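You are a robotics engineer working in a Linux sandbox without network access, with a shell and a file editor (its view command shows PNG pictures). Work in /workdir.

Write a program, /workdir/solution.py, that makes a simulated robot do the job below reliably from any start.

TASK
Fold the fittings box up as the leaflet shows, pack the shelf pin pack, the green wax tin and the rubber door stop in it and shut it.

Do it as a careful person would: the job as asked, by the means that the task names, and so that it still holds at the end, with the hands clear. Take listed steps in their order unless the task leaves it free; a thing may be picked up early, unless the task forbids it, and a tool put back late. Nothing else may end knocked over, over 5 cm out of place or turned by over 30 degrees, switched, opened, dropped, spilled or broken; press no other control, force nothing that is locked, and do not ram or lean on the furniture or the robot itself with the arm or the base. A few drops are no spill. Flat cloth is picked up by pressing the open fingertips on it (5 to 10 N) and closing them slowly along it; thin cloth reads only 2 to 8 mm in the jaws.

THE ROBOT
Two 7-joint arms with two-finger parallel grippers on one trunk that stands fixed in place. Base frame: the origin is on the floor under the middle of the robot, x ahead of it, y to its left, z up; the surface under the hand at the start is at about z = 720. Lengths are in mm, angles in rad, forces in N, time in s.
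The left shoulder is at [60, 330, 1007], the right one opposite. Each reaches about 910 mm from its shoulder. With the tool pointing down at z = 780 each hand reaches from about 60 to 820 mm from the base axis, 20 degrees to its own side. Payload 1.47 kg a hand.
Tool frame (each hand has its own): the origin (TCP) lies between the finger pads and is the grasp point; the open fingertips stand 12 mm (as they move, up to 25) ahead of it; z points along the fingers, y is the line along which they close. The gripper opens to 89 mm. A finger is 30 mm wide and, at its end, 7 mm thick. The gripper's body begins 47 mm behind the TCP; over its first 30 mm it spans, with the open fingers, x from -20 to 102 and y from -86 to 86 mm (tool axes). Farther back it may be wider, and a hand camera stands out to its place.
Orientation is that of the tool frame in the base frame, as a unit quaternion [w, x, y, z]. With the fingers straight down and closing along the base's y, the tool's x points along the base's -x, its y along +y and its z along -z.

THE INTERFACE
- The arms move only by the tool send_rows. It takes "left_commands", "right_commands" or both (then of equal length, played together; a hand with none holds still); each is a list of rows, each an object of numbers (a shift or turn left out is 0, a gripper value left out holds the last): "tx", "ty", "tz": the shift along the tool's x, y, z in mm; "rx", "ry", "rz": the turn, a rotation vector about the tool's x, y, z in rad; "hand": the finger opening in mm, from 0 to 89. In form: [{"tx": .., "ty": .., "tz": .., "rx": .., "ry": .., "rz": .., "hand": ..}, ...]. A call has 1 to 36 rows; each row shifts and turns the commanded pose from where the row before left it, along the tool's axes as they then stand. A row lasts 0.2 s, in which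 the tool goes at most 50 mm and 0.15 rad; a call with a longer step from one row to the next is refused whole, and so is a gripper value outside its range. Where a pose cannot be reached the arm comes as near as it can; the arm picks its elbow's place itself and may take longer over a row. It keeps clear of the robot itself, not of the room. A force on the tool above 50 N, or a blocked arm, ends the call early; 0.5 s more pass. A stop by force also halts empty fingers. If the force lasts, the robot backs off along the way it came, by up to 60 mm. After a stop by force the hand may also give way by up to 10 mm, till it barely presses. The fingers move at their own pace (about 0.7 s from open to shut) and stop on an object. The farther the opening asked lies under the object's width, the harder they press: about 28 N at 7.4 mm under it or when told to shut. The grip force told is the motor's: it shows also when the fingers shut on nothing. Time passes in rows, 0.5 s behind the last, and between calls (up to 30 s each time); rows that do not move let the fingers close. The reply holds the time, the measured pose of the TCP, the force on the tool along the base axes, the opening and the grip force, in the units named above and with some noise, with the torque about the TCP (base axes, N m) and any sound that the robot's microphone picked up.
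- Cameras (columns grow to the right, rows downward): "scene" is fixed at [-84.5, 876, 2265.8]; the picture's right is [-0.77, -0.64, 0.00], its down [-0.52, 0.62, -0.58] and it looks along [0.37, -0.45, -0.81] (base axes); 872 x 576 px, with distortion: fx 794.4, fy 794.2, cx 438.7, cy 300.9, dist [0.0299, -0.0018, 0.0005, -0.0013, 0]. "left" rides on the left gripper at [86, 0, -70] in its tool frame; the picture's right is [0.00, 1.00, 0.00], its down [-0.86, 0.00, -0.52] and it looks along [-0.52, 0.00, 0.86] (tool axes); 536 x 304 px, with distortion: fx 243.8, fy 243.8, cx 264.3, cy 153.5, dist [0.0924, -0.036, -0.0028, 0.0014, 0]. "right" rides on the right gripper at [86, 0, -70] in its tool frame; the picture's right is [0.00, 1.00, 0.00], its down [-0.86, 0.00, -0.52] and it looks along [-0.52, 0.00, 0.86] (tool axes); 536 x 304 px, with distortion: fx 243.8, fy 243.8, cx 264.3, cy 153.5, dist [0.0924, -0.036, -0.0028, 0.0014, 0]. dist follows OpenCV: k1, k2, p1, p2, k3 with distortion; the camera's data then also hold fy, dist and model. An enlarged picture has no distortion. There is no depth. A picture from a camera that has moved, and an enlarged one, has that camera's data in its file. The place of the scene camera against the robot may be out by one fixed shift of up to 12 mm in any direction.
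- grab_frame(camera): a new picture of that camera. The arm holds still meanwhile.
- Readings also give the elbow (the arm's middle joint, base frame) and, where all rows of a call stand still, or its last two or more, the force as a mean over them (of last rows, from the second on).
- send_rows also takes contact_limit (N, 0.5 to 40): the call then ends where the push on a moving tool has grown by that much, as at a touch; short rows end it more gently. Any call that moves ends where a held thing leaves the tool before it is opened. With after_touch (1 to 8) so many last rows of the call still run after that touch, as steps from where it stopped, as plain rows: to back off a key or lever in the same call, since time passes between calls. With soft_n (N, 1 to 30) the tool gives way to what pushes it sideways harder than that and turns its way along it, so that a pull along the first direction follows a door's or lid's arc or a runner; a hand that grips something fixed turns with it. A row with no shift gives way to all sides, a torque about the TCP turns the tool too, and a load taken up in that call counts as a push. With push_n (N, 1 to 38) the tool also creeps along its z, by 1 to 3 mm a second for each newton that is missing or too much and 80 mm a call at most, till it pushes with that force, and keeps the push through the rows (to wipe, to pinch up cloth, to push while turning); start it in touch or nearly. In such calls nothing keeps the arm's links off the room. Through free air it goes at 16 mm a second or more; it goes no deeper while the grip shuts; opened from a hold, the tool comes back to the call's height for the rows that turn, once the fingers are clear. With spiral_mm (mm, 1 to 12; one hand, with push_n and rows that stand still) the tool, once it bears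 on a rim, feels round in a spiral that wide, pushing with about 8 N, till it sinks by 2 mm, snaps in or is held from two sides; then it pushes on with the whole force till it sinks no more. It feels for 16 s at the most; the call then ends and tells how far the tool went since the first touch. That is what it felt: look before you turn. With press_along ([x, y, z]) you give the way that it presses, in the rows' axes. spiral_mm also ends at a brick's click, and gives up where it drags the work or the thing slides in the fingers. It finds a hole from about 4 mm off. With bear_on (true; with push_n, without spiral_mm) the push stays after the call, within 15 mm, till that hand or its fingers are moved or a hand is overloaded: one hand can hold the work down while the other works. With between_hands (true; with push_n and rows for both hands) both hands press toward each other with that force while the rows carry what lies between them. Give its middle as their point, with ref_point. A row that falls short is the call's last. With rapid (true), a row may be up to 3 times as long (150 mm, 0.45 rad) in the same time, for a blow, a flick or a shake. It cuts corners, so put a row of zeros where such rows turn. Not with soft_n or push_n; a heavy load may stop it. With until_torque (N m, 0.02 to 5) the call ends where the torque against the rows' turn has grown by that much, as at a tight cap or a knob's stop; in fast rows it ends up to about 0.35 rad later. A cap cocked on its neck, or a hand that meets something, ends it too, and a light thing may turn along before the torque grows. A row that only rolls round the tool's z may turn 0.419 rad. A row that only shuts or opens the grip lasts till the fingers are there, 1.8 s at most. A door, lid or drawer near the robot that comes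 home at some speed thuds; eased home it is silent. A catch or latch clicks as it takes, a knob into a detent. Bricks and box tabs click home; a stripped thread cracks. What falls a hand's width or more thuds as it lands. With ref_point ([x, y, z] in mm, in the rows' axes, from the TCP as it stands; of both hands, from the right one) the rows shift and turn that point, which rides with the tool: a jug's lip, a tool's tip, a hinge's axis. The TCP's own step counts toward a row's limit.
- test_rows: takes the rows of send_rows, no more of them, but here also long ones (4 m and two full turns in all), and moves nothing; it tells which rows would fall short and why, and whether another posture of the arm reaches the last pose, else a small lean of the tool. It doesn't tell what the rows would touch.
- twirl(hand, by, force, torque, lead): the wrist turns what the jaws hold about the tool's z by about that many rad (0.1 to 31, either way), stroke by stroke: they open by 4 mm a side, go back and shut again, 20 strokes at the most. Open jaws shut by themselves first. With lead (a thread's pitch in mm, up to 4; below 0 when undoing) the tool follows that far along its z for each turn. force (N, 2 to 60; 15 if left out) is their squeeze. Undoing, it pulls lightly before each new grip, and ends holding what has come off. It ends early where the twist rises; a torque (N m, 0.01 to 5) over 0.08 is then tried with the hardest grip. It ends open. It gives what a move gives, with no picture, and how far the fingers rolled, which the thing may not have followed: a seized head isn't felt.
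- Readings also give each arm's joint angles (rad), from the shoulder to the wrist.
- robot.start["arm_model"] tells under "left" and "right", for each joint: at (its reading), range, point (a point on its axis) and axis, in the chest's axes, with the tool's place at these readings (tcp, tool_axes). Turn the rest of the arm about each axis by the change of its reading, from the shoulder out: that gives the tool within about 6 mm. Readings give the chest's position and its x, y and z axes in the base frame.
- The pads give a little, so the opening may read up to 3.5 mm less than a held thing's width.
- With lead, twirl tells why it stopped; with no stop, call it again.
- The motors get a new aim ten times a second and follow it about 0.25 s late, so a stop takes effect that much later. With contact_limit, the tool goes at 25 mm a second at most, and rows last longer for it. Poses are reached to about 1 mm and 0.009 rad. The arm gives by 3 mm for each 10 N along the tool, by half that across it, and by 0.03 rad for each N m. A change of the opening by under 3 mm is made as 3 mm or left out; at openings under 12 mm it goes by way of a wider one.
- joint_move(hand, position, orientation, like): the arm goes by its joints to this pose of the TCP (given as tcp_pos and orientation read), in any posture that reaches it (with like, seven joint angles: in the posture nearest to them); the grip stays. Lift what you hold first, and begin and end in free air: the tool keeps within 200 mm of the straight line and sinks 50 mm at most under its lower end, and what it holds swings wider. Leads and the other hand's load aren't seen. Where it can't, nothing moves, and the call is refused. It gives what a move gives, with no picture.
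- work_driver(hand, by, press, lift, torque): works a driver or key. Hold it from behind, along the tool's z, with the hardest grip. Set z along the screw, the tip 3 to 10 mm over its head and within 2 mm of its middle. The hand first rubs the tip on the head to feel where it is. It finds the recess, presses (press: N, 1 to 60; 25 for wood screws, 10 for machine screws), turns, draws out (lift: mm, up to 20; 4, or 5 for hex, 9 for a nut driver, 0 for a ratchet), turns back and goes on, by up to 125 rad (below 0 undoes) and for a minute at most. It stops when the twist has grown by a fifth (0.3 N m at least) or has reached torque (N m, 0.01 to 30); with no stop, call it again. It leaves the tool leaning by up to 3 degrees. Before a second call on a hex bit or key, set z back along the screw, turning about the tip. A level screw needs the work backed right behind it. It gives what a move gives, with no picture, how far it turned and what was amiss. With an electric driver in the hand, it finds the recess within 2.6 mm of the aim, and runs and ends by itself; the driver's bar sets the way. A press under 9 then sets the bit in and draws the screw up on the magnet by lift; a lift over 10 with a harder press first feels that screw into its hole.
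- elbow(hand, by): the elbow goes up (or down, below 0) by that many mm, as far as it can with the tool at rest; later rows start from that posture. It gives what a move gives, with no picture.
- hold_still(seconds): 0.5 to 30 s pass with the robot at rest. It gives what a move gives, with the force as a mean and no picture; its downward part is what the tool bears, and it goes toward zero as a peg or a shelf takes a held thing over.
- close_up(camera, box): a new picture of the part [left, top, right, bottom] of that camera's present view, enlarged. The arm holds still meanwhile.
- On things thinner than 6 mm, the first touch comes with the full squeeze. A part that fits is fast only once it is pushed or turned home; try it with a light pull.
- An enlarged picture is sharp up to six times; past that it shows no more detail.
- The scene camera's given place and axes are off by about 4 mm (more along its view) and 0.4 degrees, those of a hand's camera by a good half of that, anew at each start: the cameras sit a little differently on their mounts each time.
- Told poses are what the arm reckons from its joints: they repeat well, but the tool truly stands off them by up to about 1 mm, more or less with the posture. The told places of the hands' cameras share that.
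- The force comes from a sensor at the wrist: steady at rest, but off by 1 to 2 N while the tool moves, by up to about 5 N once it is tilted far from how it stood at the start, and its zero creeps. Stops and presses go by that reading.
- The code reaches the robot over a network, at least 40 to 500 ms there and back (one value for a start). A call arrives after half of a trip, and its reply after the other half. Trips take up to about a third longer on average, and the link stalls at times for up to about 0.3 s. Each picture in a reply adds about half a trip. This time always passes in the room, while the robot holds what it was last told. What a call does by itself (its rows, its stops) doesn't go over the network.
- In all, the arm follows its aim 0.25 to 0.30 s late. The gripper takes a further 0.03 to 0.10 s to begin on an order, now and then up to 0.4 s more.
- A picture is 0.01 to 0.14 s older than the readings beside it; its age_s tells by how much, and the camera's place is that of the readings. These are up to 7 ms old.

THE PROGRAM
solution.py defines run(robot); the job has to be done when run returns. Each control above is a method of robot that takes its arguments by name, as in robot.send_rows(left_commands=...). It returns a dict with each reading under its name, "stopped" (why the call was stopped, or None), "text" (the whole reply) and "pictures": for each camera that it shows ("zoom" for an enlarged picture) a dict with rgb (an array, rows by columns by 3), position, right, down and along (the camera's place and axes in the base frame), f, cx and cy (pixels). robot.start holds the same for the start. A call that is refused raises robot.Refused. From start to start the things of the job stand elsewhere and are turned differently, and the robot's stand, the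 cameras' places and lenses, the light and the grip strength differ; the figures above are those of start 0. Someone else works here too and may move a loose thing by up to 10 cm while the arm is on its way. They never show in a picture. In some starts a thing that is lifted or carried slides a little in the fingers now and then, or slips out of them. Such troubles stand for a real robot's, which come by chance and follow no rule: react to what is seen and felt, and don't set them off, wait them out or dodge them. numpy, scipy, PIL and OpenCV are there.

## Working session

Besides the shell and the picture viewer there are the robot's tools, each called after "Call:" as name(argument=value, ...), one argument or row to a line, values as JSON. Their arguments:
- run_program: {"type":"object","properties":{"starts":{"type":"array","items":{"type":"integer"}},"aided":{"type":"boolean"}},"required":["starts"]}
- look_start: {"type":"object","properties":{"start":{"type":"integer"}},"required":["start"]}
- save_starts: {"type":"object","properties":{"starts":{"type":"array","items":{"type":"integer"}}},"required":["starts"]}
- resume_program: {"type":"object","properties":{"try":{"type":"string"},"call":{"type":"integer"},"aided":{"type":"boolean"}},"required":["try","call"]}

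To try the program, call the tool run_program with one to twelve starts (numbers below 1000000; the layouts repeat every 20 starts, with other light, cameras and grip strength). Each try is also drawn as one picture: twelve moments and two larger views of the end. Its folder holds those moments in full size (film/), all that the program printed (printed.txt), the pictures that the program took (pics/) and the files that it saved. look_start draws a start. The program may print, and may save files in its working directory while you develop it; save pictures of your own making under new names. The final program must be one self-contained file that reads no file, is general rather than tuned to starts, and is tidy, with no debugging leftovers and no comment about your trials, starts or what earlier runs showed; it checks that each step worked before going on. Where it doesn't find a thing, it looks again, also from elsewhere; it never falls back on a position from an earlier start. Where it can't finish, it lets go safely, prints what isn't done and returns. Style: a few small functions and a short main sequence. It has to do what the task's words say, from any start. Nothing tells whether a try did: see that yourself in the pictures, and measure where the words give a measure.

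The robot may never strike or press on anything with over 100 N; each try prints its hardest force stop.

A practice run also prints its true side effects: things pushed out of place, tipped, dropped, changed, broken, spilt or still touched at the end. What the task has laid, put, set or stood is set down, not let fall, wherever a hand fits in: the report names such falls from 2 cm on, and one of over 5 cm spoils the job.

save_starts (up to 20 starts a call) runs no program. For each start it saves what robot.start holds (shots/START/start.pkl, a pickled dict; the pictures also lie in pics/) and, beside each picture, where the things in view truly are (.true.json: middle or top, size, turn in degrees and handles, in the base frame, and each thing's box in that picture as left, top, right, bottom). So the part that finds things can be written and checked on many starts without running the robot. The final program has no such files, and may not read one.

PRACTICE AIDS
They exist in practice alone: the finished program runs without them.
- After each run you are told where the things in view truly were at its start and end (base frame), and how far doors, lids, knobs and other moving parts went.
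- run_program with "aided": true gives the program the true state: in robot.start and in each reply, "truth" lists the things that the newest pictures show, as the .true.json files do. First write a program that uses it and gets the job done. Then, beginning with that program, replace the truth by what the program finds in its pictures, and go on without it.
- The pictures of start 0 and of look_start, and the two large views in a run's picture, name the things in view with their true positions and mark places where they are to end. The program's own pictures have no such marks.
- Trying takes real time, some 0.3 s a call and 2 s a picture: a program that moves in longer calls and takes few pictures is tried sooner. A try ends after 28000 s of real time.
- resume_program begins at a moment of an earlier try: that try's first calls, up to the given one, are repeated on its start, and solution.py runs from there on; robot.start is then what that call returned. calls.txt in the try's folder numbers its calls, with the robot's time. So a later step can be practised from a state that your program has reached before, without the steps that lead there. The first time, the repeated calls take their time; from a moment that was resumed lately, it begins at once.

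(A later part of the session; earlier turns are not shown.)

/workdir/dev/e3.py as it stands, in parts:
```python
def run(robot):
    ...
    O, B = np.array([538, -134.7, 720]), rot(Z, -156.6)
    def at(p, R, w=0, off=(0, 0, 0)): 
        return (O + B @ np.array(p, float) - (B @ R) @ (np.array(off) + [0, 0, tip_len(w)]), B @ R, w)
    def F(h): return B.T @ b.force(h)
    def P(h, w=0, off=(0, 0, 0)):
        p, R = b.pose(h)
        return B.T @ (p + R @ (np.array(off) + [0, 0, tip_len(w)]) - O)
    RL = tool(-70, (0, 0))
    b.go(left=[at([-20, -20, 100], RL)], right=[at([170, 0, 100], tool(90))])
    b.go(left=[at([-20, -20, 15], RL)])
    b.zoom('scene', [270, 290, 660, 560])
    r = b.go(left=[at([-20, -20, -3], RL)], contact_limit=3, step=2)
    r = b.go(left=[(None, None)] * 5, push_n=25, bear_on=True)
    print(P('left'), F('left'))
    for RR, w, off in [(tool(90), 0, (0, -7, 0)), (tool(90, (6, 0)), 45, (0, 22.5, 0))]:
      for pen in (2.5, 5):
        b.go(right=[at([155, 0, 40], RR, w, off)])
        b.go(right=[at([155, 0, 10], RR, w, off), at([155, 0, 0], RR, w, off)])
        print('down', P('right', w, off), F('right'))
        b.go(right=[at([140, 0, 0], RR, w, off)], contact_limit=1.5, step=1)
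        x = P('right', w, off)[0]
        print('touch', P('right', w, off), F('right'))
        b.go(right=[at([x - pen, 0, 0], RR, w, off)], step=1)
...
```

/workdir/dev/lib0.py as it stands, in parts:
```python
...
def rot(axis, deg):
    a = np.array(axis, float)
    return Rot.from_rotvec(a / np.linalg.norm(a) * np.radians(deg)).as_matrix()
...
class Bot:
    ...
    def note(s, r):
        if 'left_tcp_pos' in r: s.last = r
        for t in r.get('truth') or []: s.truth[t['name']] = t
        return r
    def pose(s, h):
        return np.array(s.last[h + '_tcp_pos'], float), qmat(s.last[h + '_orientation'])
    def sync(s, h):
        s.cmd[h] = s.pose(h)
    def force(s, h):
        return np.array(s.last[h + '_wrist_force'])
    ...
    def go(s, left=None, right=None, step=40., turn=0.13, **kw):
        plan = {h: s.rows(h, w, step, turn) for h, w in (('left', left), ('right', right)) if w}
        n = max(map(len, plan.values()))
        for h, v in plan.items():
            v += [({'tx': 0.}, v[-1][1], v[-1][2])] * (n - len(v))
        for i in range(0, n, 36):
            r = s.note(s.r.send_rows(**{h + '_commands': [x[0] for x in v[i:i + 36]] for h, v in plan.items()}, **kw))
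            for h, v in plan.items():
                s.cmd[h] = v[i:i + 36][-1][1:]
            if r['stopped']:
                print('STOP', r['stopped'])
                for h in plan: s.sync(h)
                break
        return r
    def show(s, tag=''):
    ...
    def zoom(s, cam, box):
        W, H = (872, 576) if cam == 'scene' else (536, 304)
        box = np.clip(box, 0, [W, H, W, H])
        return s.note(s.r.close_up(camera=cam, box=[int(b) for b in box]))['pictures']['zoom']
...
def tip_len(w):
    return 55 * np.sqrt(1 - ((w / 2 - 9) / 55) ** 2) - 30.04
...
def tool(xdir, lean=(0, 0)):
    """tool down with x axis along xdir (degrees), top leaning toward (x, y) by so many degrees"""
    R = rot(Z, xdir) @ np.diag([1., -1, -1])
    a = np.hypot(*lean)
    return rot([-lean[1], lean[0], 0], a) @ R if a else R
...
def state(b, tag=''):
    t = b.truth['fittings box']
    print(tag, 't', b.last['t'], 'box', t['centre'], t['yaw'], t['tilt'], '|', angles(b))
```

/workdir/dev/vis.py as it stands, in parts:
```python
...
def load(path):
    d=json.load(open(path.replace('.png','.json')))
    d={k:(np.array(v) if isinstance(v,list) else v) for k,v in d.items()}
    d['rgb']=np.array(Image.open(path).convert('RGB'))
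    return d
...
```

Call:
run_program(
  starts=[1],
  aided=true,
)

```text
start 1: the program ran to its end; ended at 81 s after 55 calls; force stops 0; side effects: fb box is still touched; picture: runs/009_start1/film.png
truly, at the start (base frame, mm): fittings box middle [538.0, -135.0, 722.0], turned -157.0 degrees; shelf pin pack middle [634.0, 244.0, 733.0], turned 9.0 degrees; fittings box inside top [539.0, -136.0, 723.0], turned -157.0 degrees; green wax tin middle [458.0, 93.0, 732.0], turned -17.0 degrees; rubber door stop middle [559.0, 119.0, 735.0], turned -4.0 degrees; fittings box right side middle [424.0, -184.0, 722.0], turned to -0.0 degrees (shut 90.0, open 0.0); fittings box inner wall middle [478.0, 3.0, 722.0], turned to 0.0 degrees (shut 90.0, open 0.0); watch cushion middle [433.0, 370.0, 737.0], turned -90.0 degrees; fittings box right front ear middle [384.0, -91.0, 722.0], turned to -0.0 degrees (shut 90.0, open 0.0); fittings box right back ear middle [464.0, -275.0, 722.0], turned to 0.0 degrees (shut 90.0, open 0.0); watch cushion middle [513.0, 370.0, 737.0], turned -90.0 degrees; fittings box wall top middle [488.0, -20.0, 722.0], turned to 0.0 degrees (shut 90.0, open 0.0); fittings box front wall middle [498.0, -44.0, 722.0], turned to -0.0 degrees (shut 90.0, open 0.0); fittings box back wall middle [577.0, -226.0, 722.0], turned to -0.1 degrees (shut 90.0, open 0.0); watch cushion middle [593.0, 370.0, 737.0], turned -90.0 degrees; fittings box left front ear middle [611.0, 8.0, 722.0], turned to -0.0 degrees (shut 90.0, open 0.0)
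truly, at the end (base frame, mm): fittings box middle [541.0, -138.0, 721.0], turned -157.0 degrees; shelf pin pack middle [634.0, 244.0, 733.0], turned 9.0 degrees; fittings box inside top [542.0, -140.0, 723.0], turned -157.0 degrees; green wax tin middle [458.0, 93.0, 732.0], turned -17.0 degrees; rubber door stop middle [559.0, 119.0, 735.0], turned -4.0 degrees; fittings box front wall middle [502.0, -47.0, 722.0], turned to 0.0 degrees (shut 90.0, open 0.0); fittings box left side middle [655.0, -89.0, 722.0], turned to 0.0 degrees (shut 90.0, open 0.0); fittings box wall top middle [491.0, -23.0, 722.0], turned to -0.0 degrees (shut 90.0, open 0.0); fittings box back wall middle [581.0, -229.0, 721.0], turned to 0.0 degrees (shut 90.0, open 0.0); fittings box left front ear middle [615.0, 4.0, 722.0], turned to 0.0 degrees (shut 90.0, open 0.0); fittings box inner wall middle [481.0, 0.0, 722.0], turned to -0.0 degrees (shut 90.0, open 0.0); fittings box right side middle [427.0, -188.0, 722.0], turned to 0.0 degrees (shut 90.0, open 0.0); fittings box left back ear middle [694.0, -179.0, 722.0], turned to 0.0 degrees (shut 90.0, open 0.0); fittings box right front ear middle [387.0, -94.0, 722.0], turned to 0.0 degrees (shut 90.0, open 0.0); fittings box right back ear middle [467.0, -278.0, 722.0], turned to 0.0 degrees (shut 90.0, open 0.0); fittings box lid middle [618.0, -316.0, 721.0], turned to -0.0 degrees (shut 90.0, open 0.0)
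truly, parts that move: fittings box right side turns from 90 (shut) to 0 (open) degrees: -0 at the start, -0 to -0 on the way, 0 at the end; fittings box inner wall turns from 90 (shut) to 0 (open) degrees: 0 at the start, 0 to 0 on the way, -0 at the end; fittings box right front ear turns from 90 (shut) to 0 (open) degrees: -0 at the start, -0 to -0 on the way, 0 at the end; fittings box right back ear turns from 90 (shut) to 0 (open) degrees: 0 at the start, 0 to 0 on the way, 0 at the end; fittings box wall top turns from 90 (shut) to 0 (open) degrees: 0 at the start, 0 to 0 on the way, -0 at the end; fittings box front wall turns from 90 (shut) to 0 (open) degrees: -0 at the start, -0 to -0 on the way, 0 at the end; fittings box back wall turns from 90 (shut) to 0 (open) degrees: -0.1 at the start, -0.1 to 0 on the way, 0 at the end; fittings box left front ear turns from 90 (shut) to 0 (open) degrees: -0 at the start, -0 to -0 on the way, 0 at the end
 -7.4 23.9]  t 33.4 box [541.0, -137.0, 721.0] -157.0 0 | 
9 [142.7  -0.6 160.9] [-0.2 -0.   0.1] [ 2.7 -7.2 23.9]  t 34.4 box [541.0, -137.0, 721.0] -157.0 0 | 
12 [142.9   0.7 162.6] [-0.3 -0.1 -0.1] [ 2.5 -7.3 24.1]  t 35.5 box [541.0, -138.0, 721.0] -157.0 0 | 
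16 [141.8   0.1 165.7] [-0.2 -0.1  0. ] [ 2.5 -7.1 23.9]  t 36.8 box [541.0, -138.0, 721.0] -157.0 0 | 
20 [141.1   1.1 168.4] [ 0.1 -0.   0. ] [ 2.4 -6.9 23.9]  t 38.1 box [541.0, -138.0, 721.0] -157.0 0 | 
30 [138.3   3.  176.1] [-0.1  0.1  0.2] [ 2.5 -6.8 23.8]  t 40.0 box [541.0, -138.0, 721.0] -157.0 0 | 
down [157.4 -11.3 173.6] [0.  0.1 0.2]
touch [154.  -10.  174.9] [-0.3  0.   0.2]
press [163.7 -16.7 174.9] [-0.2 -0.   0.2] [ 2.2 -6.6 23.8]
 t 47.6 box [541.0, -138.0, 721.0] -157.0 0 | 
3 [163.8 -16.6 176.9] [-0.1 -0.2  0.2] [ 2.1 -6.4 23.7]  t 48.7 box [541.0, -138.0, 721.0] -157.0 0 | 
6 [163.9 -16.9 179.8] [0.  0.1 0.1] [ 2.2 -6.2 23.6]  t 49.8 box [541.0, -138.0, 721.0] -157.0 0 | 
9 [163.6 -16.4 182.2] [-0.  -0.1  0.3] [ 2.1 -6.2 23.6]  t 50.9 box [541.0, -138.0, 721.0] -157.0 0 | 
12 [163.6 -16.4 184.8] [-0.2  0.1  0.1] [ 2.  -6.2 23.6]  t 52.0 box [541.0, -138.0, 721.0] -157.0 0 | 
16 [162.  -16.5 187.1] [-0.2  0.2  0.2] [ 2.1 -6.  23.6]  t 53.2 box [541.0, -138.0, 721.0] -157.0 0 | 
20 [161.5 -15.5 190.2] [-0.   0.2  0.2] [ 2.  -5.9 23.5]  t 54.5 box [541.0, -138.0, 721.0] -157.0 0 | 
30 [158.5 -13.8 197.4] [-0.1  0.   0.2] [ 1.9 -5.8 23.4]  t 56.4 box [541.0, -138.0, 721.0] -157.0 0 | 
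down [166.5 -19.4 175. ] [ 0.1 -0.1  0.2]
touch [154.5  -9.6 174.8] [-0.3  0.1  0.1]
press [161.5 -15.1 175.5] [-0.2  0.1  0.4] [ 1.9 -6.1 24.7]
 t 65.1 box [541.0, -138.0, 721.0] -157.0 0 | 
3 [161.6 -15.1 177.4] [-0.3  0.   0.4] [ 2.  -6.  24.7]  t 66.2 box [541.0, -138.0, 721.0] -157.0 0 | 
6 [161.4 -14.8 180.2] [-0.3 -0.1  0.3] [ 2.1 -6.  24.6]  t 67.3 box [541.0, -138.0, 721.0] -157.0 0 | 
9 [160.7 -15.  182.7] [-0.2  0.1  0.3] [ 2.1 -6.2 24.8]  t 68.4 box [541.0, -138.0, 721.0] -157.0 0 | 
12 [160.8 -14.8 184.2] [-0.4 -0.1  0.3] [ 2.2 -6.4 25. ]  t 69.5 box [541.0, -138.0, 721.0] -157.0 0 | 
16 [160.  -13.7 188.4] [-0.2  0.2  0.1] [ 2.2 -6.2 25. ]  t 70.7 box [541.0, -138.0, 721.0] -157.0 0 | 
20 [159.2 -14.  191.1] [-0.2  0.4  0.2] [ 2.2 -6.1 24.9]  t 72.0 box [541.0, -138.0, 721.0] -157.0 0 | 
30 [156.7 -11.7 197.6] [-0.2  0.2  0.3] [ 2.1 -6.2 24.7]  t 73.9 box [541.0, -138.0, 721.0] -157.0 0 | 
 t 75.1 box [541.0, -138.0, 721.0] -157.0 0 | 
 t 80.8 box [541.0, -138.0, 721.0] -157.0 0 |
```

```bash
cd /workdir; grep -v STOP runs/009_start1/printed.txt
```

```text
[-21.6 -16.8   2.8] [ 3.4 -9.8 25.2]
down [147.9  -2.8 152. ] [-0.1  0.2  0.1]
touch [144.6  -0.8 153.2] [0. 0. 0.]
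press [146.2  -2.5 153.1] [0.  0.  0.1] [ 3.1 -9.  24.7]
 t 15.5 box [540.0, -137.0, 721.0] -157.0 0 | 
3 [145.9  -2.7 155.9] [0.  0.1 0. ] [ 2.9 -8.8 24.5]  t 16.6 box [540.0, -137.0, 721.0] -157.0 0 | 
6 [146.2  -2.2 158.6] [-0.1 -0.1 -0.1] [ 3.1 -8.7 24.7]  t 17.7 box [540.0, -137.0, 721.0] -157.0 0 | 
9 [145.7  -1.7 160.3] [ 0.   0.1 -0.1] [ 3.  -8.4 24.6]  t 18.8 box [540.0, -137.0, 721.0] -157.0 0 | 
12 [145.8  -1.9 163. ] [0. 0. 0.] [ 2.9 -8.3 24.5]  t 19.9 box [540.0, -137.0, 721.0] -157.0 0 | 
16 [145.1  -1.3 165.6] [0.2 0.  0.1] [ 2.9 -8.2 24.5]  t 21.1 box [540.0, -137.0, 721.0] -157.0 0 | 
20 [143.3  -1.  168.9] [-0.1 -0.1 -0.1] [ 2.7 -8.  24.4]  t 22.4 box [540.0, -137.0, 721.0] -157.0 0 | 
30 [140.6   1.  176.1] [0.  0.  0.1] [ 2.7 -8.1 24.3]  t 24.3 box [540.0, -137.0, 721.0] -157.0 0 | 
down [157.1  -9.9 153.8] [0.3 0.3 0.1]
touch [144.2  -1.  153.8] [0.  0.  0.2]
press [143.9  -0.6 154. ] [-0.1  0.   0. ] [ 2.6 -7.7 24.2]
 t 31.2 box [541.0, -137.0, 721.0] -157.0 0 | 
3 [143.5  -0.2 155.6] [-0.1 -0.1  0.2] [ 2.6 -7.2 24.1]  t 32.2 box [541.0, -137.0, 721.0] -157.0 0 | 
6 [143.4   0.  158.1] [ 0.1 -0.  -0.1] [ 2.5 -7.4 23.9]  t 33.4 box [541.0, -137.0, 721.0] -157.0 0 | 
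9 [142.7  -0.6 160.9] [-0.2 -0.   0.1] [ 2.7 -7.2 23.9]  t 34.4 box [541.0, -137.0, 721.0] -157.0 0 | 
12 [142.9   0.7 162.6] [-0.3 -0.1 -0.1] [ 2.5 -7.3 24.1]  t 35.5 box [541.0, -138.0, 721.0] -157.0 0 | 
16 [141.8   0.1 165.7] [-0.2 -0.1  0. ] [ 2.5 -7.1 23.9]  t 36.8 box [541.0, -138.0, 721.0] -157.0 0 | 
20 [141.1   1.1 168.4] [ 0.1 -0.   0. ] [ 2.4 -6.9 23.9]  t 38.1 box [541.0, -138.0, 721.0] -157.0 0 | 
30 [138.3   3.  176.1] [-0.1  0.1  0.2] [ 2.5 -6.8 23.8]  t 40.0 box [541.0, -138.0, 721.0] -157.0 0 | 
down [157.4 -11.3 173.6] [0.  0.1 0.2]
touch [154.  -10.  174.9] [-0.3  0.   0.2]
press [163.7 -16.7 174.9] [-0.2 -0.   0.2] [ 2.2 -6.6 23.8]
 t 47.6 box [541.0, -138.0, 721.0] -157.0 0 | 
3 [163.8 -16.6 176.9] [-0.1 -0.2  0.2] [ 2.1 -6.4 23.7]  t 48.7 box [541.0, -138.0, 721.0] -157.0 0 | 
6 [163.9 -16.9 179.8] [0.  0.1 0.1] [ 2.2 -6.2 23.6]  t 49.8 box [541.0, -138.0, 721.0] -157.0 0 | 
9 [163.6 -16.4 182.2] [-0.  -0.1  0.3] [ 2.1 -6.2 23.6]  t 50.9 box [541.0, -138.0, 721.0] -157.0 0 | 
12 [163.6 -16.4 184.8] [-0.2  0.1  0.1] [ 2.  -6.2 23.6]  t 52.0 box [541.0, -138.0, 721.0] -157.0 0 | 
16 [162.  -16.5 187.1] [-0.2  0.2  0.2] [ 2.1 -6.  23.6]  t 53.2 box [541.0, -138.0, 721.0] -157.0 0 | 
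20 [161.5 -15.5 190.2] [-0.   0.2  0.2] [ 2.  -5.9 23.5]  t 54.5 box [541.0, -138.0, 721.0] -157.0 0 | 
30 [158.5 -13.8 197.4] [-0.1  0.   0.2] [ 1.9 -5.8 23.4]  t 56.4 box [541.0, -138.0, 721.0] -157.0 0 | 
down [166.5 -19.4 175. ] [ 0.1 -0.1  0.2]
touch [154.5  -9.6 174.8] [-0.3  0.1  0.1]
press [161.5 -15.1 175.5] [-0.2  0.1  0.4] [ 1.9 -6.1 24.7]
 t 65.1 box [541.0, -138.0, 721.0] -157.0 0 | 
3 [161.6 -15.1 177.4] [-0.3  0.   0.4] [ 2.  -6.  24.7]  t 66.2 box [541.0, -138.0, 721.0] -157.0 0 | 
6 [161.4 -14.8 180.2] [-0.3 -0.1  0.3] [ 2.1 -6.  24.6]  t 67.3 box [541.0, -138.0, 721.0] -157.0 0 | 
9 [160.7 -15.  182.7] [-0.2  0.1  0.3] [ 2.1 -6.2 24.8]  t 68.4 box [541.0, -138.0, 721.0] -157.0 0 | 
12 [160.8 -14.8 184.2] [-0.4 -0.1  0.3] [ 2.2 -6.4 25. ]  t 69.5 box [541.0, -138.0, 721.0] -157.0 0 | 
16 [160.  -13.7 188.4] [-0.2  0.2  0.1] [ 2.2 -6.2 25. ]  t 70.7 box [541.0, -138.0, 721.0] -157.0 0 | 
20 [159.2 -14.  191.1] [-0.2  0.4  0.2] [ 2.2 -6.1 24.9]  t 72.0 box [541.0, -138.0, 721.0] -157.0 0 | 
30 [156.7 -11.7 197.6] [-0.2  0.2  0.3] [ 2.1 -6.2 24.7]  t 73.9 box [541.0, -138.0, 721.0] -157.0 0 | 
 t 75.1 box [541.0, -138.0, 721.0] -157.0 0 | 
 t 80.8 box [541.0, -138.0, 721.0] -157.0 0 | 
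```

View /workdir/runs/009_start1/film.png

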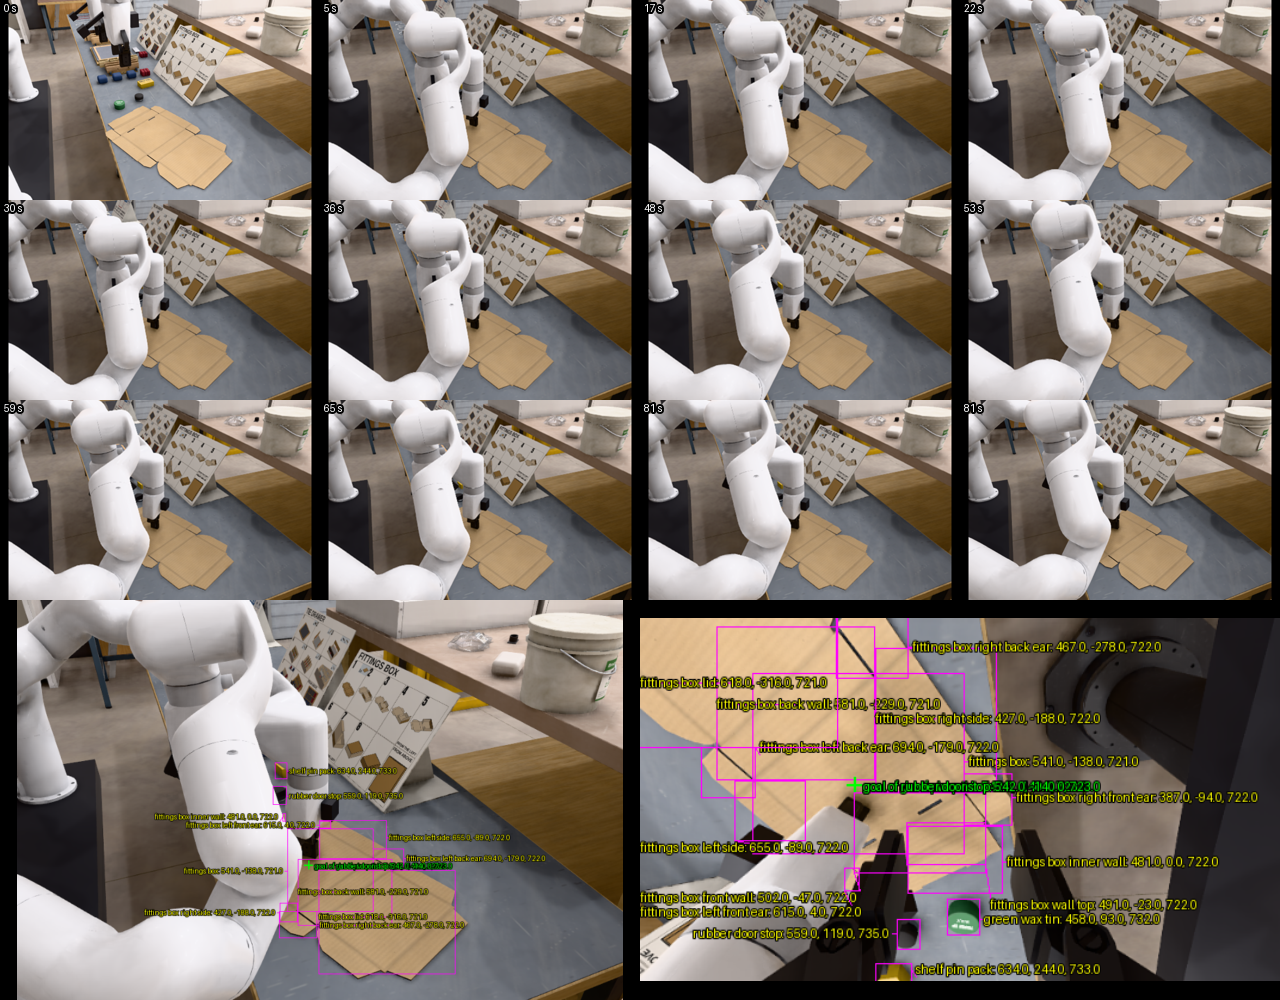

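```bash
cd /workdir; python3 - <<'EOF'
import pickle, numpy as np
from scipy.spatial.transform import Rotation as Rot
np.set_printoptions(precision=3,suppress=True)
for s in (0,1):
  d=pickle.load(open(f'shots/{s}/start.pkl','rb'))
  for h in ('left','right'):
    m=d['arm_model'][h]
    q=np.array(m['at']); P=np.array(m['point']); A=np.array(m['axis']); tcp=np.array(m['tcp']); T=np.array(m['tool_axes']).T
    # go to zero configuration
    for i in range(7):
        R=Rot.from_rotvec(-q[i]*A[i]/np.linalg.norm(A[i])).as_matrix()
        P[i+1:]=(P[i+1:]-P[i])@R.T+P[i]; A[i+1:]=A[i+1:]@R.T; tcp=R@(tcp-P[i])+P[i]; T=R@T
    print(s,h); print(np.c_[P,A]); print(tcp); print(T)
EOF
```

```text
0 left
[[ 60.    330.      0.      0.      0.     -1.   ]
 [ 60.    330.      0.      0.      1.      0.   ]
 [ 59.965 329.984 293.026   0.     -0.     -1.   ]
 [112.471 330.027 293.033   0.      1.      0.   ]
 [ 34.962 329.987 635.495   0.      0.     -1.   ]
 [ 34.962 329.987 635.495   0.      1.      0.   ]
 [-41.095 329.963 732.536   0.     -0.     -1.   ]]
[-41.091 329.971 882.336]
[[-1. -0. -0.]
 [ 0. -1.  0.]
 [-0.  0.  1.]]
0 right
[[  60.    -330.       0.       0.       0.       1.   ]
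 [  60.    -330.       0.      -0.       1.       0.   ]
 [  59.939 -330.024  293.011   -0.      -0.       1.   ]
 [ 112.516 -330.01   293.036   -0.       1.       0.   ]
 [  34.997 -330.046  635.538   -0.      -0.       1.   ]
 [  34.997 -330.046  635.538   -0.       1.       0.   ]
 [ -40.919 -330.04   732.553   -0.      -0.       1.   ]]
[ -40.881 -330.14   882.353]
[[-1. -0. -0.]
 [-0. -1. -0.]
 [-0. -0.  1.]]
1 left
[[ 60.    330.      0.      0.      0.     -1.   ]
 [ 60.    330.      0.      0.      1.      0.   ]
 [ 59.974 329.974 292.955   0.     -0.     -1.   ]
 [112.517 329.955 293.036  -0.      1.      0.   ]
 [ 35.005 330.009 635.55    0.      0.     -1.   ]
 [ 35.005 330.009 635.55   -0.      1.      0.   ]
 [-40.949 329.922 732.537   0.      0.     -1.   ]]
[-40.94  329.911 882.337]
[[-1.  0. -0.]
 [-0. -1. -0.]
 [-0. -0.  1.]]
1 right
[[  60.    -330.       0.       0.       0.       1.   ]
 [  60.    -330.       0.       0.       1.       0.   ]
 [  59.964 -329.965  293.005    0.       0.       1.   ]
 [ 112.473 -329.959  293.042    0.       1.      -0.   ]
 [  35.068 -329.94   635.628    0.       0.       1.   ]
 [  35.068 -329.94   635.628    0.       1.       0.   ]
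 [ -40.876 -330.01   732.561    0.      -0.       1.   ]]
[ -40.886 -330.085  882.361]
[[-1. -0.  0.]
 [ 0. -1. -0.]
 [ 0. -0.  1.]]
```

```bash
cd /workdir; cat > dev/kin.py <<'EOF'
import numpy as np
from scipy.spatial.transform import Rotation as Rot
P0=np.array([[0,0,0],[0,0,0],[0,0,293],[52.5,0,293],[-25,0,635.5],[-25,0,635.5],[-101,0,732.5]],float)
TCP0=np.array([-101,0,882.35]); T0=np.diag([-1.,-1,1])
LO=np.array([-3.054,-2.024,-3.054,-0.052,-3.054,-1.658,-3.054]); HI=np.array([3.054,2.059,3.054,3.159,3.054,3.106,3.054])
def rz(a): c,s=np.cos(a),np.sin(a); return np.array([[c,-s,0],[s,c,0],[0,0,1]])
def ry(a): c,s=np.cos(a),np.sin(a); return np.array([[c,0,s],[0,1,0],[-s,0,c]])
def fk(h,q):
    sg=-1 if h=='left' else 1
    p=np.array([60,-330.*sg,1007]); R=np.eye(3); pts=[]; ax=[]; Rs=[]
    prev=np.zeros(3)
    for i in range(7):
        p=p+R@(P0[i]-prev); prev=P0[i]
        pts.append(p); ax.append(R[:,1] if i%2 else sg*R[:,2])
        R=R@(ry(q[i]) if i%2 else rz(sg*q[i])); Rs.append(R)
    return p+R@(TCP0-prev), R@T0, np.array(pts), np.array(ax), Rs
def jac(h,q):
    p,R,pts,ax,_=fk(h,q)
    return p,R,np.r_[np.cross(ax,p-pts).T/300,ax.T]
def ik(h,p1,R1,q0,n=60):
    q=np.array(q0,float)
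    for i in range(n):
        p,R,J=jac(h,q)
        e=np.r_[(p1-p)/300,Rot.from_matrix(R1@R.T).as_rotvec()]
        if np.linalg.norm(e)<1e-4: break
        e*=min(1,0.4/np.linalg.norm(e))
        q=np.clip(q+J.T@np.linalg.solve(J@J.T+1e-4*np.eye(6),e),LO,HI)
    p,R,J=jac(h,q)
    return q,np.linalg.norm(p1-p),np.degrees(np.linalg.norm(Rot.from_matrix(R1@R.T).as_rotvec()))
if __name__=='__main__':
    print(fk('left',[0.552,0.915,0.293,1.365,-0.298,0.901,-3.035])[:2])
    print(fk('right',[2.135,-0.312,-1.873,2.66,-0.675,0.482,-2.683])[:3])
EOF
python3 dev/kin.py
python3 - <<'EOF'
s=open('/workdir/dev/lib0.py').read()
s=s.replace("""                print('STOP', r['stopped'])
                for h in plan: s.sync(h)
                break
""","""                if 'as much as was asked' not in r['stopped']: print('STOP', r['stopped'])
                for h in s.cmd: s.sync(h)
                break
            for h in plan:
                p, R = s.pose(h)
                if np.linalg.norm(p - s.cmd[h][0]) > 12 and 'push_n' not in kw or np.linalg.norm(R - s.cmd[h][1]) > 0.15:
                    print('SHORT', h, p - s.cmd[h][0], r['text'][-900:])
                    raise RuntimeError('short')
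""")
s=s.replace("np.set_printoptions(","""_log = open('log.txt', 'w')
_print = print
def print(*a, **k): _print(*a, file=_log, flush=True, **k)
np.set_printoptions(""")
open('/workdir/dev/lib0.py','w').write(s)
s=open('/workdir/dev/e3.py').read()
s=s.replace("tool(90), 0, (0, -7, 0)","tool(-90), 0, (0, 7, 0)").replace("tool(90, (6, 0)), 45, (0, 22.5, 0)","tool(-90, (-5, 0)), 45, (0, -22.5, 0)").replace("tool(90)","tool(-90)")
open('/workdir/dev/e3.py','w').write(s)
EOF
cat dev/lib0.py dev/e3.py > solution.py
```

```text
(array([ 531.55898612, -118.63428082,  745.79878341]), array([[-0.68594392,  0.72764543,  0.00361372],
       [ 0.7276456 ,  0.6859516 , -0.00151163],
       [-0.00357877,  0.00159262, -0.99999233]]))
(array([ 380.94157472, -202.11468439,  758.76172758]), array([[-0.91851   , -0.39538924, -0.00259337],
       [-0.39539592,  0.91850593,  0.00298773],
       [ 0.00120071,  0.00376966, -0.99999217]]), array([[  60.        , -330.        , 1007.        ],
       [  60.        , -330.        , 1007.        ],
       [ 108.09482921, -406.00068014, 1285.85441367],
       [ 158.39981657, -391.76505757, 1281.05802992],
       [ 332.29022172, -260.69979174, 1005.5647939 ],
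       [ 332.29022172, -260.69979174, 1005.5647939 ],
       [ 381.33019144, -202.56239502,  908.61055484]]))
```

```bash
cd /workdir; sed -i 's/tool(-90, (-5, 0))/tool(-90, (6, 0))/' dev/e3.py; cat dev/lib0.py dev/e3.py > solution.py
```

```text
(no output)
```

Call:
run_program(
  starts=[1],
  aided=true,
)

```text
start 1: the program ran to its end; ended at 74 s after 55 calls; force stops 0; side effects: fb box is still touched; picture: runs/010_start1/film.png
truly, at the start (base frame, mm): fittings box middle [538.0, -135.0, 722.0], turned -157.0 degrees; shelf pin pack middle [634.0, 244.0, 733.0], turned 9.0 degrees; fittings box inside top [539.0, -136.0, 723.0], turned -157.0 degrees; green wax tin middle [458.0, 93.0, 732.0], turned -17.0 degrees; rubber door stop middle [559.0, 119.0, 735.0], turned -4.0 degrees; fittings box right side middle [424.0, -184.0, 722.0], turned to -0.0 degrees (shut 90.0, open 0.0); fittings box inner wall middle [478.0, 3.0, 722.0], turned to 0.0 degrees (shut 90.0, open 0.0); watch cushion middle [433.0, 370.0, 737.0], turned -90.0 degrees; fittings box right front ear middle [384.0, -91.0, 722.0], turned to -0.0 degrees (shut 90.0, open 0.0); fittings box right back ear middle [464.0, -275.0, 722.0], turned to 0.0 degrees (shut 90.0, open 0.0); watch cushion middle [513.0, 370.0, 737.0], turned -90.0 degrees; fittings box wall top middle [488.0, -20.0, 722.0], turned to 0.0 degrees (shut 90.0, open 0.0); fittings box front wall middle [498.0, -44.0, 722.0], turned to -0.0 degrees (shut 90.0, open 0.0); fittings box back wall middle [577.0, -226.0, 722.0], turned to -0.1 degrees (shut 90.0, open 0.0); watch cushion middle [593.0, 370.0, 737.0], turned -90.0 degrees; fittings box left front ear middle [611.0, 8.0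, 722.0], turned to -0.0 degrees (shut 90.0, open 0.0)
truly, at the end (base frame, mm): fittings box middle [542.0, -138.0, 721.0], turned -157.0 degrees; shelf pin pack middle [634.0, 244.0, 733.0], turned 9.0 degrees; fittings box inside top [543.0, -140.0, 723.0], turned -157.0 degrees; green wax tin middle [458.0, 93.0, 732.0], turned -17.0 degrees; rubber door stop middle [559.0, 119.0, 735.0], turned -4.0 degrees; fittings box right side middle [428.0, -188.0, 722.0], turned to 0.0 degrees (shut 90.0, open 0.0); fittings box front wall middle [502.0, -47.0, 722.0], turned to 0.0 degrees (shut 90.0, open 0.0); fittings box left side middle [656.0, -89.0, 722.0], turned to 0.0 degrees (shut 90.0, open 0.0); fittings box wall top middle [492.0, -24.0, 722.0], turned to -0.0 degrees (shut 90.0, open 0.0); fittings box right front ear middle [388.0, -94.0, 722.0], turned to 0.0 degrees (shut 90.0, open 0.0); fittings box right back ear middle [467.0, -278.0, 722.0], turned to 0.0 degrees (shut 90.0, open 0.0); fittings box back wall middle [581.0, -229.0, 721.0], turned to 0.0 degrees (shut 90.0, open 0.0); fittings box inner wall middle [482.0, 0.0, 722.0], turned to -0.0 degrees (shut 90.0, open 0.0); fittings box left front ear middle [615.0, 4.0, 722.0], turned to 0.0 degrees (shut 90.0, open 0.0); fittings box left back ear middle [695.0, -180.0, 722.0], turned to 0.0 degrees (shut 90.0, open 0.0); fittings box right lid wing middle [515.0, -364.0, 722.0], turned to 0.0 degrees (shut 90.0, open 0.0)
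truly, parts that move: fittings box right side turns from 90 (shut) to 0 (open) degrees: -0 at the start, -0 to -0 on the way, 0 at the end; fittings box inner wall turns from 90 (shut) to 0 (open) degrees: 0 at the start, 0 to 0 on the way, -0 at the end; fittings box right front ear turns from 90 (shut) to 0 (open) degrees: -0 at the start, -0 to -0 on the way, 0 at the end; fittings box right back ear turns from 90 (shut) to 0 (open) degrees: 0 at the start, 0 to 0 on the way, 0 at the end; fittings box wall top turns from 90 (shut) to 0 (open) degrees: 0 at the start, 0 to 0 on the way, -0 at the end; fittings box front wall turns from 90 (shut) to 0 (open) degrees: -0 at the start, -0 to -0 on the way, 0 at the end; fittings box back wall turns from 90 (shut) to 0 (open) degrees: -0.1 at the start, -0.1 to -0 on the way, 0 at the end; fittings box left front ear turns from 90 (shut) to 0 (open) degrees: -0 at the start, -0 to -0 on the way, 0 at the end
```

```bash
cd /workdir; cat $(ls -d runs/* | tail -1)/log.txt
```

```text
[-21.  -17.1   2.8] [ 4.4 -9.4 25.2]
down [154.4  -0.1   0.6] [-0.1  0.2  0.2]
touch [153.8  -0.3   0.8] [0.  0.  0.1]
press [151.9   0.3   0.6] [ 1.4 -0.3  3. ] [ 3.7 -8.  24.7]
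 t 14.0 box [541.0, -137.0, 721.0] -157.0 0 | 
3 [151.    0.6   1.9] [0.1 0.2 0. ] [ 3.8 -8.3 24.8]  t 15.1 box [541.0, -137.0, 721.0] -157.0 0 | 
6 [151.1   0.6   4.1] [-0.2  0.2  0.1] [ 3.8 -8.3 24.8]  t 16.2 box [541.0, -137.0, 721.0] -157.0 0 | 
9 [150.7   0.3   6.9] [-0.1  0.  -0.1] [ 3.7 -8.  24.4]  t 17.3 box [541.0, -137.0, 721.0] -157.0 0 | 
12 [149.8  -0.4   9.5] [-0.2 -0.1  0. ] [ 3.7 -7.8 24.8]  t 18.4 box [541.0, -137.0, 721.0] -157.0 0 | 
16 [149.5   0.3  12.2] [-0.1 -0.1 -0.1] [ 3.8 -7.6 24.5]  t 19.7 box [541.0, -137.0, 721.0] -157.0 0 | 
20 [148.5   0.5  15.5] [0.2 0.  0.1] [ 3.7 -7.4 24.4]  t 21.0 box [541.0, -137.0, 721.0] -157.0 0 | 
30 [144.1  -0.1  23. ] [-0.  -0.1  0. ] [ 3.5 -7.4 24.4]  t 22.9 box [541.0, -137.0, 721.0] -157.0 0 | 
down [153.7  -0.2   0.4] [ 1.2 -0.6  4.5]
touch [153.7  -0.2   0.4] [ 2.4 -1.   4.8]
press [150.2   0.5   0.5] [4.8 0.3 8.5] [ 3.  -6.9 24. ]
 t 28.3 box [541.0, -138.0, 721.0] -157.0 0 | 
3 [148.7   0.2   0.7] [-0.1  0.1  0.1] [ 3.  -7.1 24. ]  t 29.4 box [541.0, -138.0, 721.0] -157.0 0 | 
6 [149.1   0.5   3.9] [ 0.1  0.3 -0.1] [ 3.  -7.1 24.2]  t 30.5 box [541.0, -138.0, 721.0] -157.0 0 | 
9 [148.7   0.8   5.8] [0.  0.1 0. ] [ 3.  -6.9 24.2]  t 31.6 box [541.0, -138.0, 721.0] -157.0 0 | 
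12 [147.8  -0.1   8.7] [0. 0. 0.] [ 3.1 -6.9 24.2]  t 32.6 box [541.0, -138.0, 721.0] -157.0 0 | 
16 [147.5   0.4  11.2] [0.1 0.2 0. ] [ 3.1 -6.7 24.1]  t 34.0 box [541.0, -138.0, 721.0] -157.0 0 | 
20 [145.8   1.   15.1] [ 0.1 -0.1 -0.1] [ 2.8 -6.7 24.1]  t 36.0 box [541.0, -138.0, 721.0] -157.0 0 | 
30 [141.9   0.3  21.6] [ 0.1  0.1 -0.1] [ 2.9 -6.5 23.9]  t 38.7 box [541.0, -138.0, 721.0] -157.0 0 | 
down [154.3   0.9   1.4] [1.9 1.2 8.6]
touch [154.3   1.    1.3] [1.6 0.1 4.3]
press [153.5   0.9   1.2] [ 7.1  2.  18.1] [ 3.3 -7.8 25.5]
 t 44.0 box [541.0, -138.0, 721.0] -157.0 0 | 
3 [151.5   0.3   1.2] [3.3 1.6 7.3] [ 3.5 -8.1 25.9]  t 45.0 box [541.0, -138.0, 721.0] -157.0 0 | 
6 [151.6  -0.7   2.5] [-0.1  0.   0.2] [ 3.5 -8.1 25.9]  t 46.1 box [541.0, -138.0, 721.0] -157.0 0 | 
9 [150.4  -1.2   5.2] [ 0.  -0.2  0.3] [ 3.3 -7.7 25.5]  t 47.2 box [541.0, -138.0, 721.0] -157.0 0 | 
12 [150.6  -0.7   7.1] [-0.1  0.1  0.2] [ 3.3 -7.9 25.6]  t 48.3 box [541.0, -138.0, 721.0] -157.0 0 | 
16 [149.2  -0.6   9.9] [ 0.1 -0.1  0.2] [ 3.5 -7.8 25.6]  t 49.6 box [541.0, -138.0, 721.0] -157.0 0 | 
20 [149.1  -0.4  13.1] [ 0.1 -0.   0.1] [ 3.3 -7.7 25.6]  t 50.9 box [541.0, -138.0, 721.0] -157.0 0 | 
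30 [145.3  -0.6  20. ] [ 0.4 -0.1  0.2] [ 3.5 -7.4 25.5]  t 52.8 box [541.0, -138.0, 721.0] -157.0 0 | 
down [154.2   0.1   1.2] [ 4.4  0.4 15.6]
touch [153.4   0.4   1.3] [-0.2  0.4  0.9]
press [150.7   0.    1.2] [ 4.7  0.9 10. ] [ 2.9 -6.8 25.1]
 t 58.1 box [542.0, -138.0, 721.0] -157.0 0 | 
3 [148.9  -0.5   1.2] [0.2 0.  0.4] [ 3.1 -7.1 25.5]  t 59.2 box [542.0, -138.0, 721.0] -157.0 0 | 
6 [148.7  -0.1   4.7] [0.3 0.1 0.3] [ 3.1 -7.  25.3]  t 60.3 box [542.0, -138.0, 721.0] -157.0 0 | 
9 [148.1  -0.5   7.3] [-0.   0.2  0.3] [ 2.8 -7.1 25.5]  t 61.4 box [542.0, -138.0, 721.0] -157.0 0 | 
12 [147.8  -0.6   9.1] [-0.2  0.4 -0.3] [ 2.9 -6.9 25.2]  t 62.4 box [542.0, -138.0, 721.0] -157.0 0 | 
16 [147.4  -0.3  11.8] [0.1 0.2 0.4] [ 2.8 -6.8 25.4]  t 63.7 box [542.0, -138.0, 721.0] -157.0 0 | 
20 [145.9  -0.5  15.4] [-0.2 -0.   0.6] [ 2.7 -6.4 25. ]  t 65.0 box [542.0, -138.0, 721.0] -157.0 0 | 
30 [142.4  -0.3  22. ] [-0.1  0.   0.1] [ 2.8 -6.6 25.1]  t 67.0 box [542.0, -138.0, 721.0] -157.0 0 | 
 t 68.2 box [542.0, -138.0, 721.0] -157.0 0 | 
 t 73.9 box [542.0, -138.0, 721.0] -157.0 0 | 
```

```bash
cd /workdir; cat > dev/e3.py <<'EOF'
def run(robot):
    b = Bot(robot)
    O, B = np.array([538, -134.7, 720]), rot(Z, -156.6)
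    def at(p, R, w=0, off=(0, 0, 0)): 
        return (O + B @ np.array(p, float) - (B @ R) @ (np.array(off) + [0, 0, tip_len(w)]), B @ R, w)
    def F(h): return B.T @ b.force(h)
    def P(h, w=0, off=(0, 0, 0)):
        p, R = b.pose(h)
        return B.T @ (p + R @ (np.array(off) + [0, 0, tip_len(w)]) - O)
    RL = tool(-70, (0, 0))
    b.go(left=[at([-20, -20, 100], RL)], right=[at([170, 0, 100], tool(-90))])
    b.go(left=[at([-20, -20, 15], RL)])
    b.zoom('scene', [270, 290, 660, 560])
    r = b.go(left=[at([-20, -20, -3], RL)], contact_limit=3, step=2)
    r = b.go(left=[(None, None)] * 5, push_n=25, bear_on=True)
    print(P('left'), F('left'))
    for RR, w, off in [(tool(-90, (-3, 0)), 0, (0, 7, 0)), (tool(-90, (6, 0)), 45, (0, -22.5, 0))]:
      for pen in (2.5, 5):
        b.go(right=[at([152, 0, 40], RR, w, off)])
        b.go(right=[at([152, 0, 6], RR, w, off)])
        b.go(right=[at([152, 0, -4], RR, w, off)], contact_limit=1.5, step=1)
        print('down', P('right', w, off), F('right'))
        z = P('right', w, off)[2] + 0.7
        b.go(right=[at([152, 0, z], RR, w, off)], step=1)
        print('up', P('right', w, off), F('right'))
        b.go(right=[at([138, 0, z], RR, w, off)], contact_limit=1.5, step=1)
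        x = P('right', w, off)[0]
        print('touch', P('right', w, off), F('right'))
        b.go(right=[at([x - pen, 0, z], RR, w, off)], step=1)
        print('press', P('right', w, off), F('right'), F('left')); state(b)
        for a in [3, 6, 9, 12, 16, 20, 30]:
            c, s = np.cos(np.radians(a)), np.sin(np.radians(a))
            b.go(right=[at([x - pen - 45.5 * (1 - c), 0, z + 45.5 * s], RR, w, off)], step=1.5)
            print(a, P('right', w, off), F('right'), F('left'), end=' '); state(b)
            if a > 8 and b.truth['fittings box right side']['now'] < 4: break
        b.zoom('scene', [270, 290, 660, 560])
        if b.truth['fittings box right side']['now'] > 10: break
      if b.truth['fittings box right side']['now'] > 10: break
    b.go(right=[at([170, 0, 30], RR, w, off)])
    state(b)
    b.note(robot.hold_still(seconds=5)); state(b)
EOF
cat dev/lib0.py dev/e3.py > solution.py
```

```text
(no output)
```

Call:
run_program(
  starts=[1],
  aided=true,
)

```text
start 1: the program ran to its end; ended at 67 s after 47 calls; force stops 0; side effects: fb box is still touched; picture: runs/011_start1/film.png
truly, at the start (base frame, mm): fittings box middle [538.0, -135.0, 722.0], turned -157.0 degrees; shelf pin pack middle [634.0, 244.0, 733.0], turned 9.0 degrees; fittings box inside top [539.0, -136.0, 723.0], turned -157.0 degrees; green wax tin middle [458.0, 93.0, 732.0], turned -17.0 degrees; rubber door stop middle [559.0, 119.0, 735.0], turned -4.0 degrees; fittings box right side middle [424.0, -184.0, 722.0], turned to -0.0 degrees (shut 90.0, open 0.0); fittings box inner wall middle [478.0, 3.0, 722.0], turned to 0.0 degrees (shut 90.0, open 0.0); watch cushion middle [433.0, 370.0, 737.0], turned -90.0 degrees;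 fittings box right front ear middle [384.0, -91.0, 722.0], turned to -0.0 degrees (shut 90.0, open 0.0); fittings box right back ear middle [464.0, -275.0, 722.0], turned to 0.0 degrees (shut 90.0, open 0.0); watch cushion middle [513.0, 370.0, 737.0], turned -90.0 degrees; fittings box wall top middle [488.0, -20.0, 722.0], turned to 0.0 degrees (shut 90.0, open 0.0); fittings box front wall middle [498.0, -44.0, 722.0], turned to -0.0 degrees (shut 90.0, open 0.0); fittings box back wall middle [577.0, -226.0, 722.0], turned to -0.1 degrees (shut 90.0, open 0.0); watch cushion middle [593.0, 370.0, 737.0], turned -90.0 degrees; fittings box left front ear middle [611.0, 8.0, 722.0], turned to -0.0 degrees (shut 90.0, open 0.0)
truly, at the end (base frame, mm): fittings box middle [542.0, -138.0, 721.0], turned -157.0 degrees; shelf pin pack middle [634.0, 244.0, 733.0], turned 9.0 degrees; fittings box inside top [542.0, -140.0, 723.0], turned -157.0 degrees; green wax tin middle [458.0, 93.0, 732.0], turned -17.0 degrees; rubber door stop middle [559.0, 119.0, 735.0], turned -4.0 degrees; fittings box right side middle [428.0, -188.0, 721.0], turned to -0.0 degrees (shut 90.0, open 0.0); fittings box front wall middle [502.0, -47.0, 722.0], turned to 0.0 degrees (shut 90.0, open 0.0); fittings box left side middle [656.0, -89.0, 722.0], turned to 0.0 degrees (shut 90.0, open 0.0); fittings box wall top middle [492.0, -23.0, 722.0], turned to -0.0 degrees (shut 90.0, open 0.0); fittings box right front ear middle [387.0, -94.0, 722.0], turned to 0.0 degrees (shut 90.0, open 0.0); fittings box right back ear middle [467.0, -278.0, 722.0], turned to 0.0 degrees (shut 90.0, open 0.0); fittings box back wall middle [581.0, -229.0, 721.0], turned to 0.0 degrees (shut 90.0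, open 0.0); fittings box inner wall middle [482.0, 0.0, 722.0], turned to -0.0 degrees (shut 90.0, open 0.0); fittings box left front ear middle [615.0, 4.0, 722.0], turned to 0.0 degrees (shut 90.0, open 0.0); fittings box left back ear middle [695.0, -180.0, 722.0], turned to 0.0 degrees (shut 90.0, open 0.0); fittings box right lid wing middle [515.0, -364.0, 722.0], turned to 0.0 degrees (shut 90.0, open 0.0)
truly, parts that move: fittings box right side turns from 90 (shut) to 0 (open) degrees: -0 at the start, -0 to 4.2 on the way, -0 at the end; fittings box inner wall turns from 90 (shut) to 0 (open) degrees: 0 at the start, 0 to 0 on the way, -0 at the end; fittings box right front ear turns from 90 (shut) to 0 (open) degrees: -0 at the start, -0 to -0 on the way, 0 at the end; fittings box right back ear turns from 90 (shut) to 0 (open) degrees: 0 at the start, 0 to 0 on the way, 0 at the end; fittings box wall top turns from 90 (shut) to 0 (open) degrees: 0 at the start, 0 to 0 on the way, -0 at the end; fittings box front wall turns from 90 (shut) to 0 (open) degrees: -0 at the start, -0 to -0 on the way, 0 at the end; fittings box back wall turns from 90 (shut) to 0 (open) degrees: -0.1 at the start, -0.1 to -0 on the way, 0 at the end; fittings box left front ear turns from 90 (shut) to 0 (open) degrees: -0 at the start, -0 to -0 on the way, 0 at the end
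```

```bash
cd /workdir; cat $(ls -d runs/* | tail -1)/log.txt
```

```text
[-21.3 -17.    2.8] [  3.3 -10.   25.5]
down [152.   -0.    0.3] [ 1.  -0.2  1.8]
up [152.    0.3   1. ] [-0.2 -0.   0. ]
touch [145.3  -0.3   2.5] [-0.7  0.5  0.1]
press [143.5   0.2   2.1] [ 5.  -0.4  8.3] [ 2.6 -8.  24.3]
 t 18.3 box [541.0, -138.0, 721.0] -157.0 0 | 
3 [142.8   0.3   3.2] [ 1.3 -0.6  2.6] [ 2.5 -8.4 24.5]  t 19.4 box [541.0, -138.0, 721.0] -157.0 0 | 
6 [142.5   0.2   4.7] [-0.1  0.2 -0.1] [ 2.6 -8.1 24.6]  t 20.5 box [541.0, -138.0, 721.0] -157.0 0 | 
9 [141.7   0.7   7. ] [-0.3  0.7  0.4] [ 2.6 -8.4 25.3]  t 21.7 box [541.0, -138.0, 721.0] -157.0 0 | 
down [151.5   0.5   0.4] [-0.1 -0.1  0.1]
up [151.9   0.3   0.9] [ 0.   0.  -0.1]
touch [145.3   0.1   1.9] [0. 0. 0.]
press [141.   -0.2   2.6] [5.7 1.  9.8] [ 2.4 -6.9 23.9]
 t 31.2 box [541.0, -138.0, 721.0] -157.0 0 | 
3 [140.   -0.4   3.2] [ 1.4 -0.5  2.2] [ 2.5 -7.  24.2]  t 32.3 box [541.0, -138.0, 721.0] -157.0 0 | 
6 [139.8   0.1   4.8] [ 0.   0.  -0.2] [ 2.5 -6.8 24.2]  t 33.4 box [541.0, -138.0, 721.0] -157.0 0 | 
9 [138.5  -0.2   7.5] [-0.2 -0.2  0. ] [ 2.7 -6.9 24.2]  t 34.5 box [541.0, -138.0, 721.0] -157.0 0 | 
down [152.1  -0.6   1.4] [ 0.7 -0.1  2.8]
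up [151.3   0.3   1.4] [0.2 0.1 0.2]
touch [144.9   0.2   2.1] [0.5 0.3 0.2]
press [144.6   0.    1.8] [4.5 0.3 1.7] [ 2.3 -6.1 23.8]
 t 43.9 box [541.0, -138.0, 721.0] -157.0 0 | 
3 [144.4   0.1   2.6] [ 4.6  0.6 -0.3] [ 2.2 -6.3 23.7]  t 45.0 box [541.0, -138.0, 721.0] -157.0 0 | right_side=1.2
6 [144.1  -0.1   5. ] [ 3.7  0.7 -1.1] [ 2.1 -6.2 23.8]  t 46.1 box [541.0, -138.0, 721.0] -157.0 0 | right_side=4.2
9 [140.9  -0.4   9.4] [0. 0. 0.] [ 2.2 -6.  23.7]  t 47.3 box [541.0, -138.0, 721.0] -157.0 0 | 
down [151.8  -0.5   1.5] [ 0.1 -0.   0.1]
up [152.1   1.1   1.8] [0.  0.1 0.1]
touch [144.5   0.5   3.3] [-0.5  0.6  2.7]
press [142.4   0.5   3.4] [ 6.3  0.7 12.7] [ 1.5 -6.  24.6]
 t 56.9 box [541.0, -138.0, 721.0] -157.0 0 | 
3 [140.9   0.1   3.7] [2.3 0.6 4.8] [ 1.8 -6.3 24.9]  t 58.0 box [542.0, -138.0, 721.0] -157.0 0 | 
6 [139.3  -0.4   5.1] [-0.   0.2  0.2] [ 1.8 -6.4 24.9]  t 59.1 box [542.0, -138.0, 721.0] -157.0 0 | 
9 [139.2   0.5   7.8] [-0.  -0.1  0.3] [ 1.7 -6.3 25. ]  t 60.2 box [542.0, -138.0, 721.0] -157.0 0 | 
 t 61.4 box [542.0, -138.0, 721.0] -157.0 0 | 
 t 67.0 box [542.0, -138.0, 721.0] -157.0 0 | 
```

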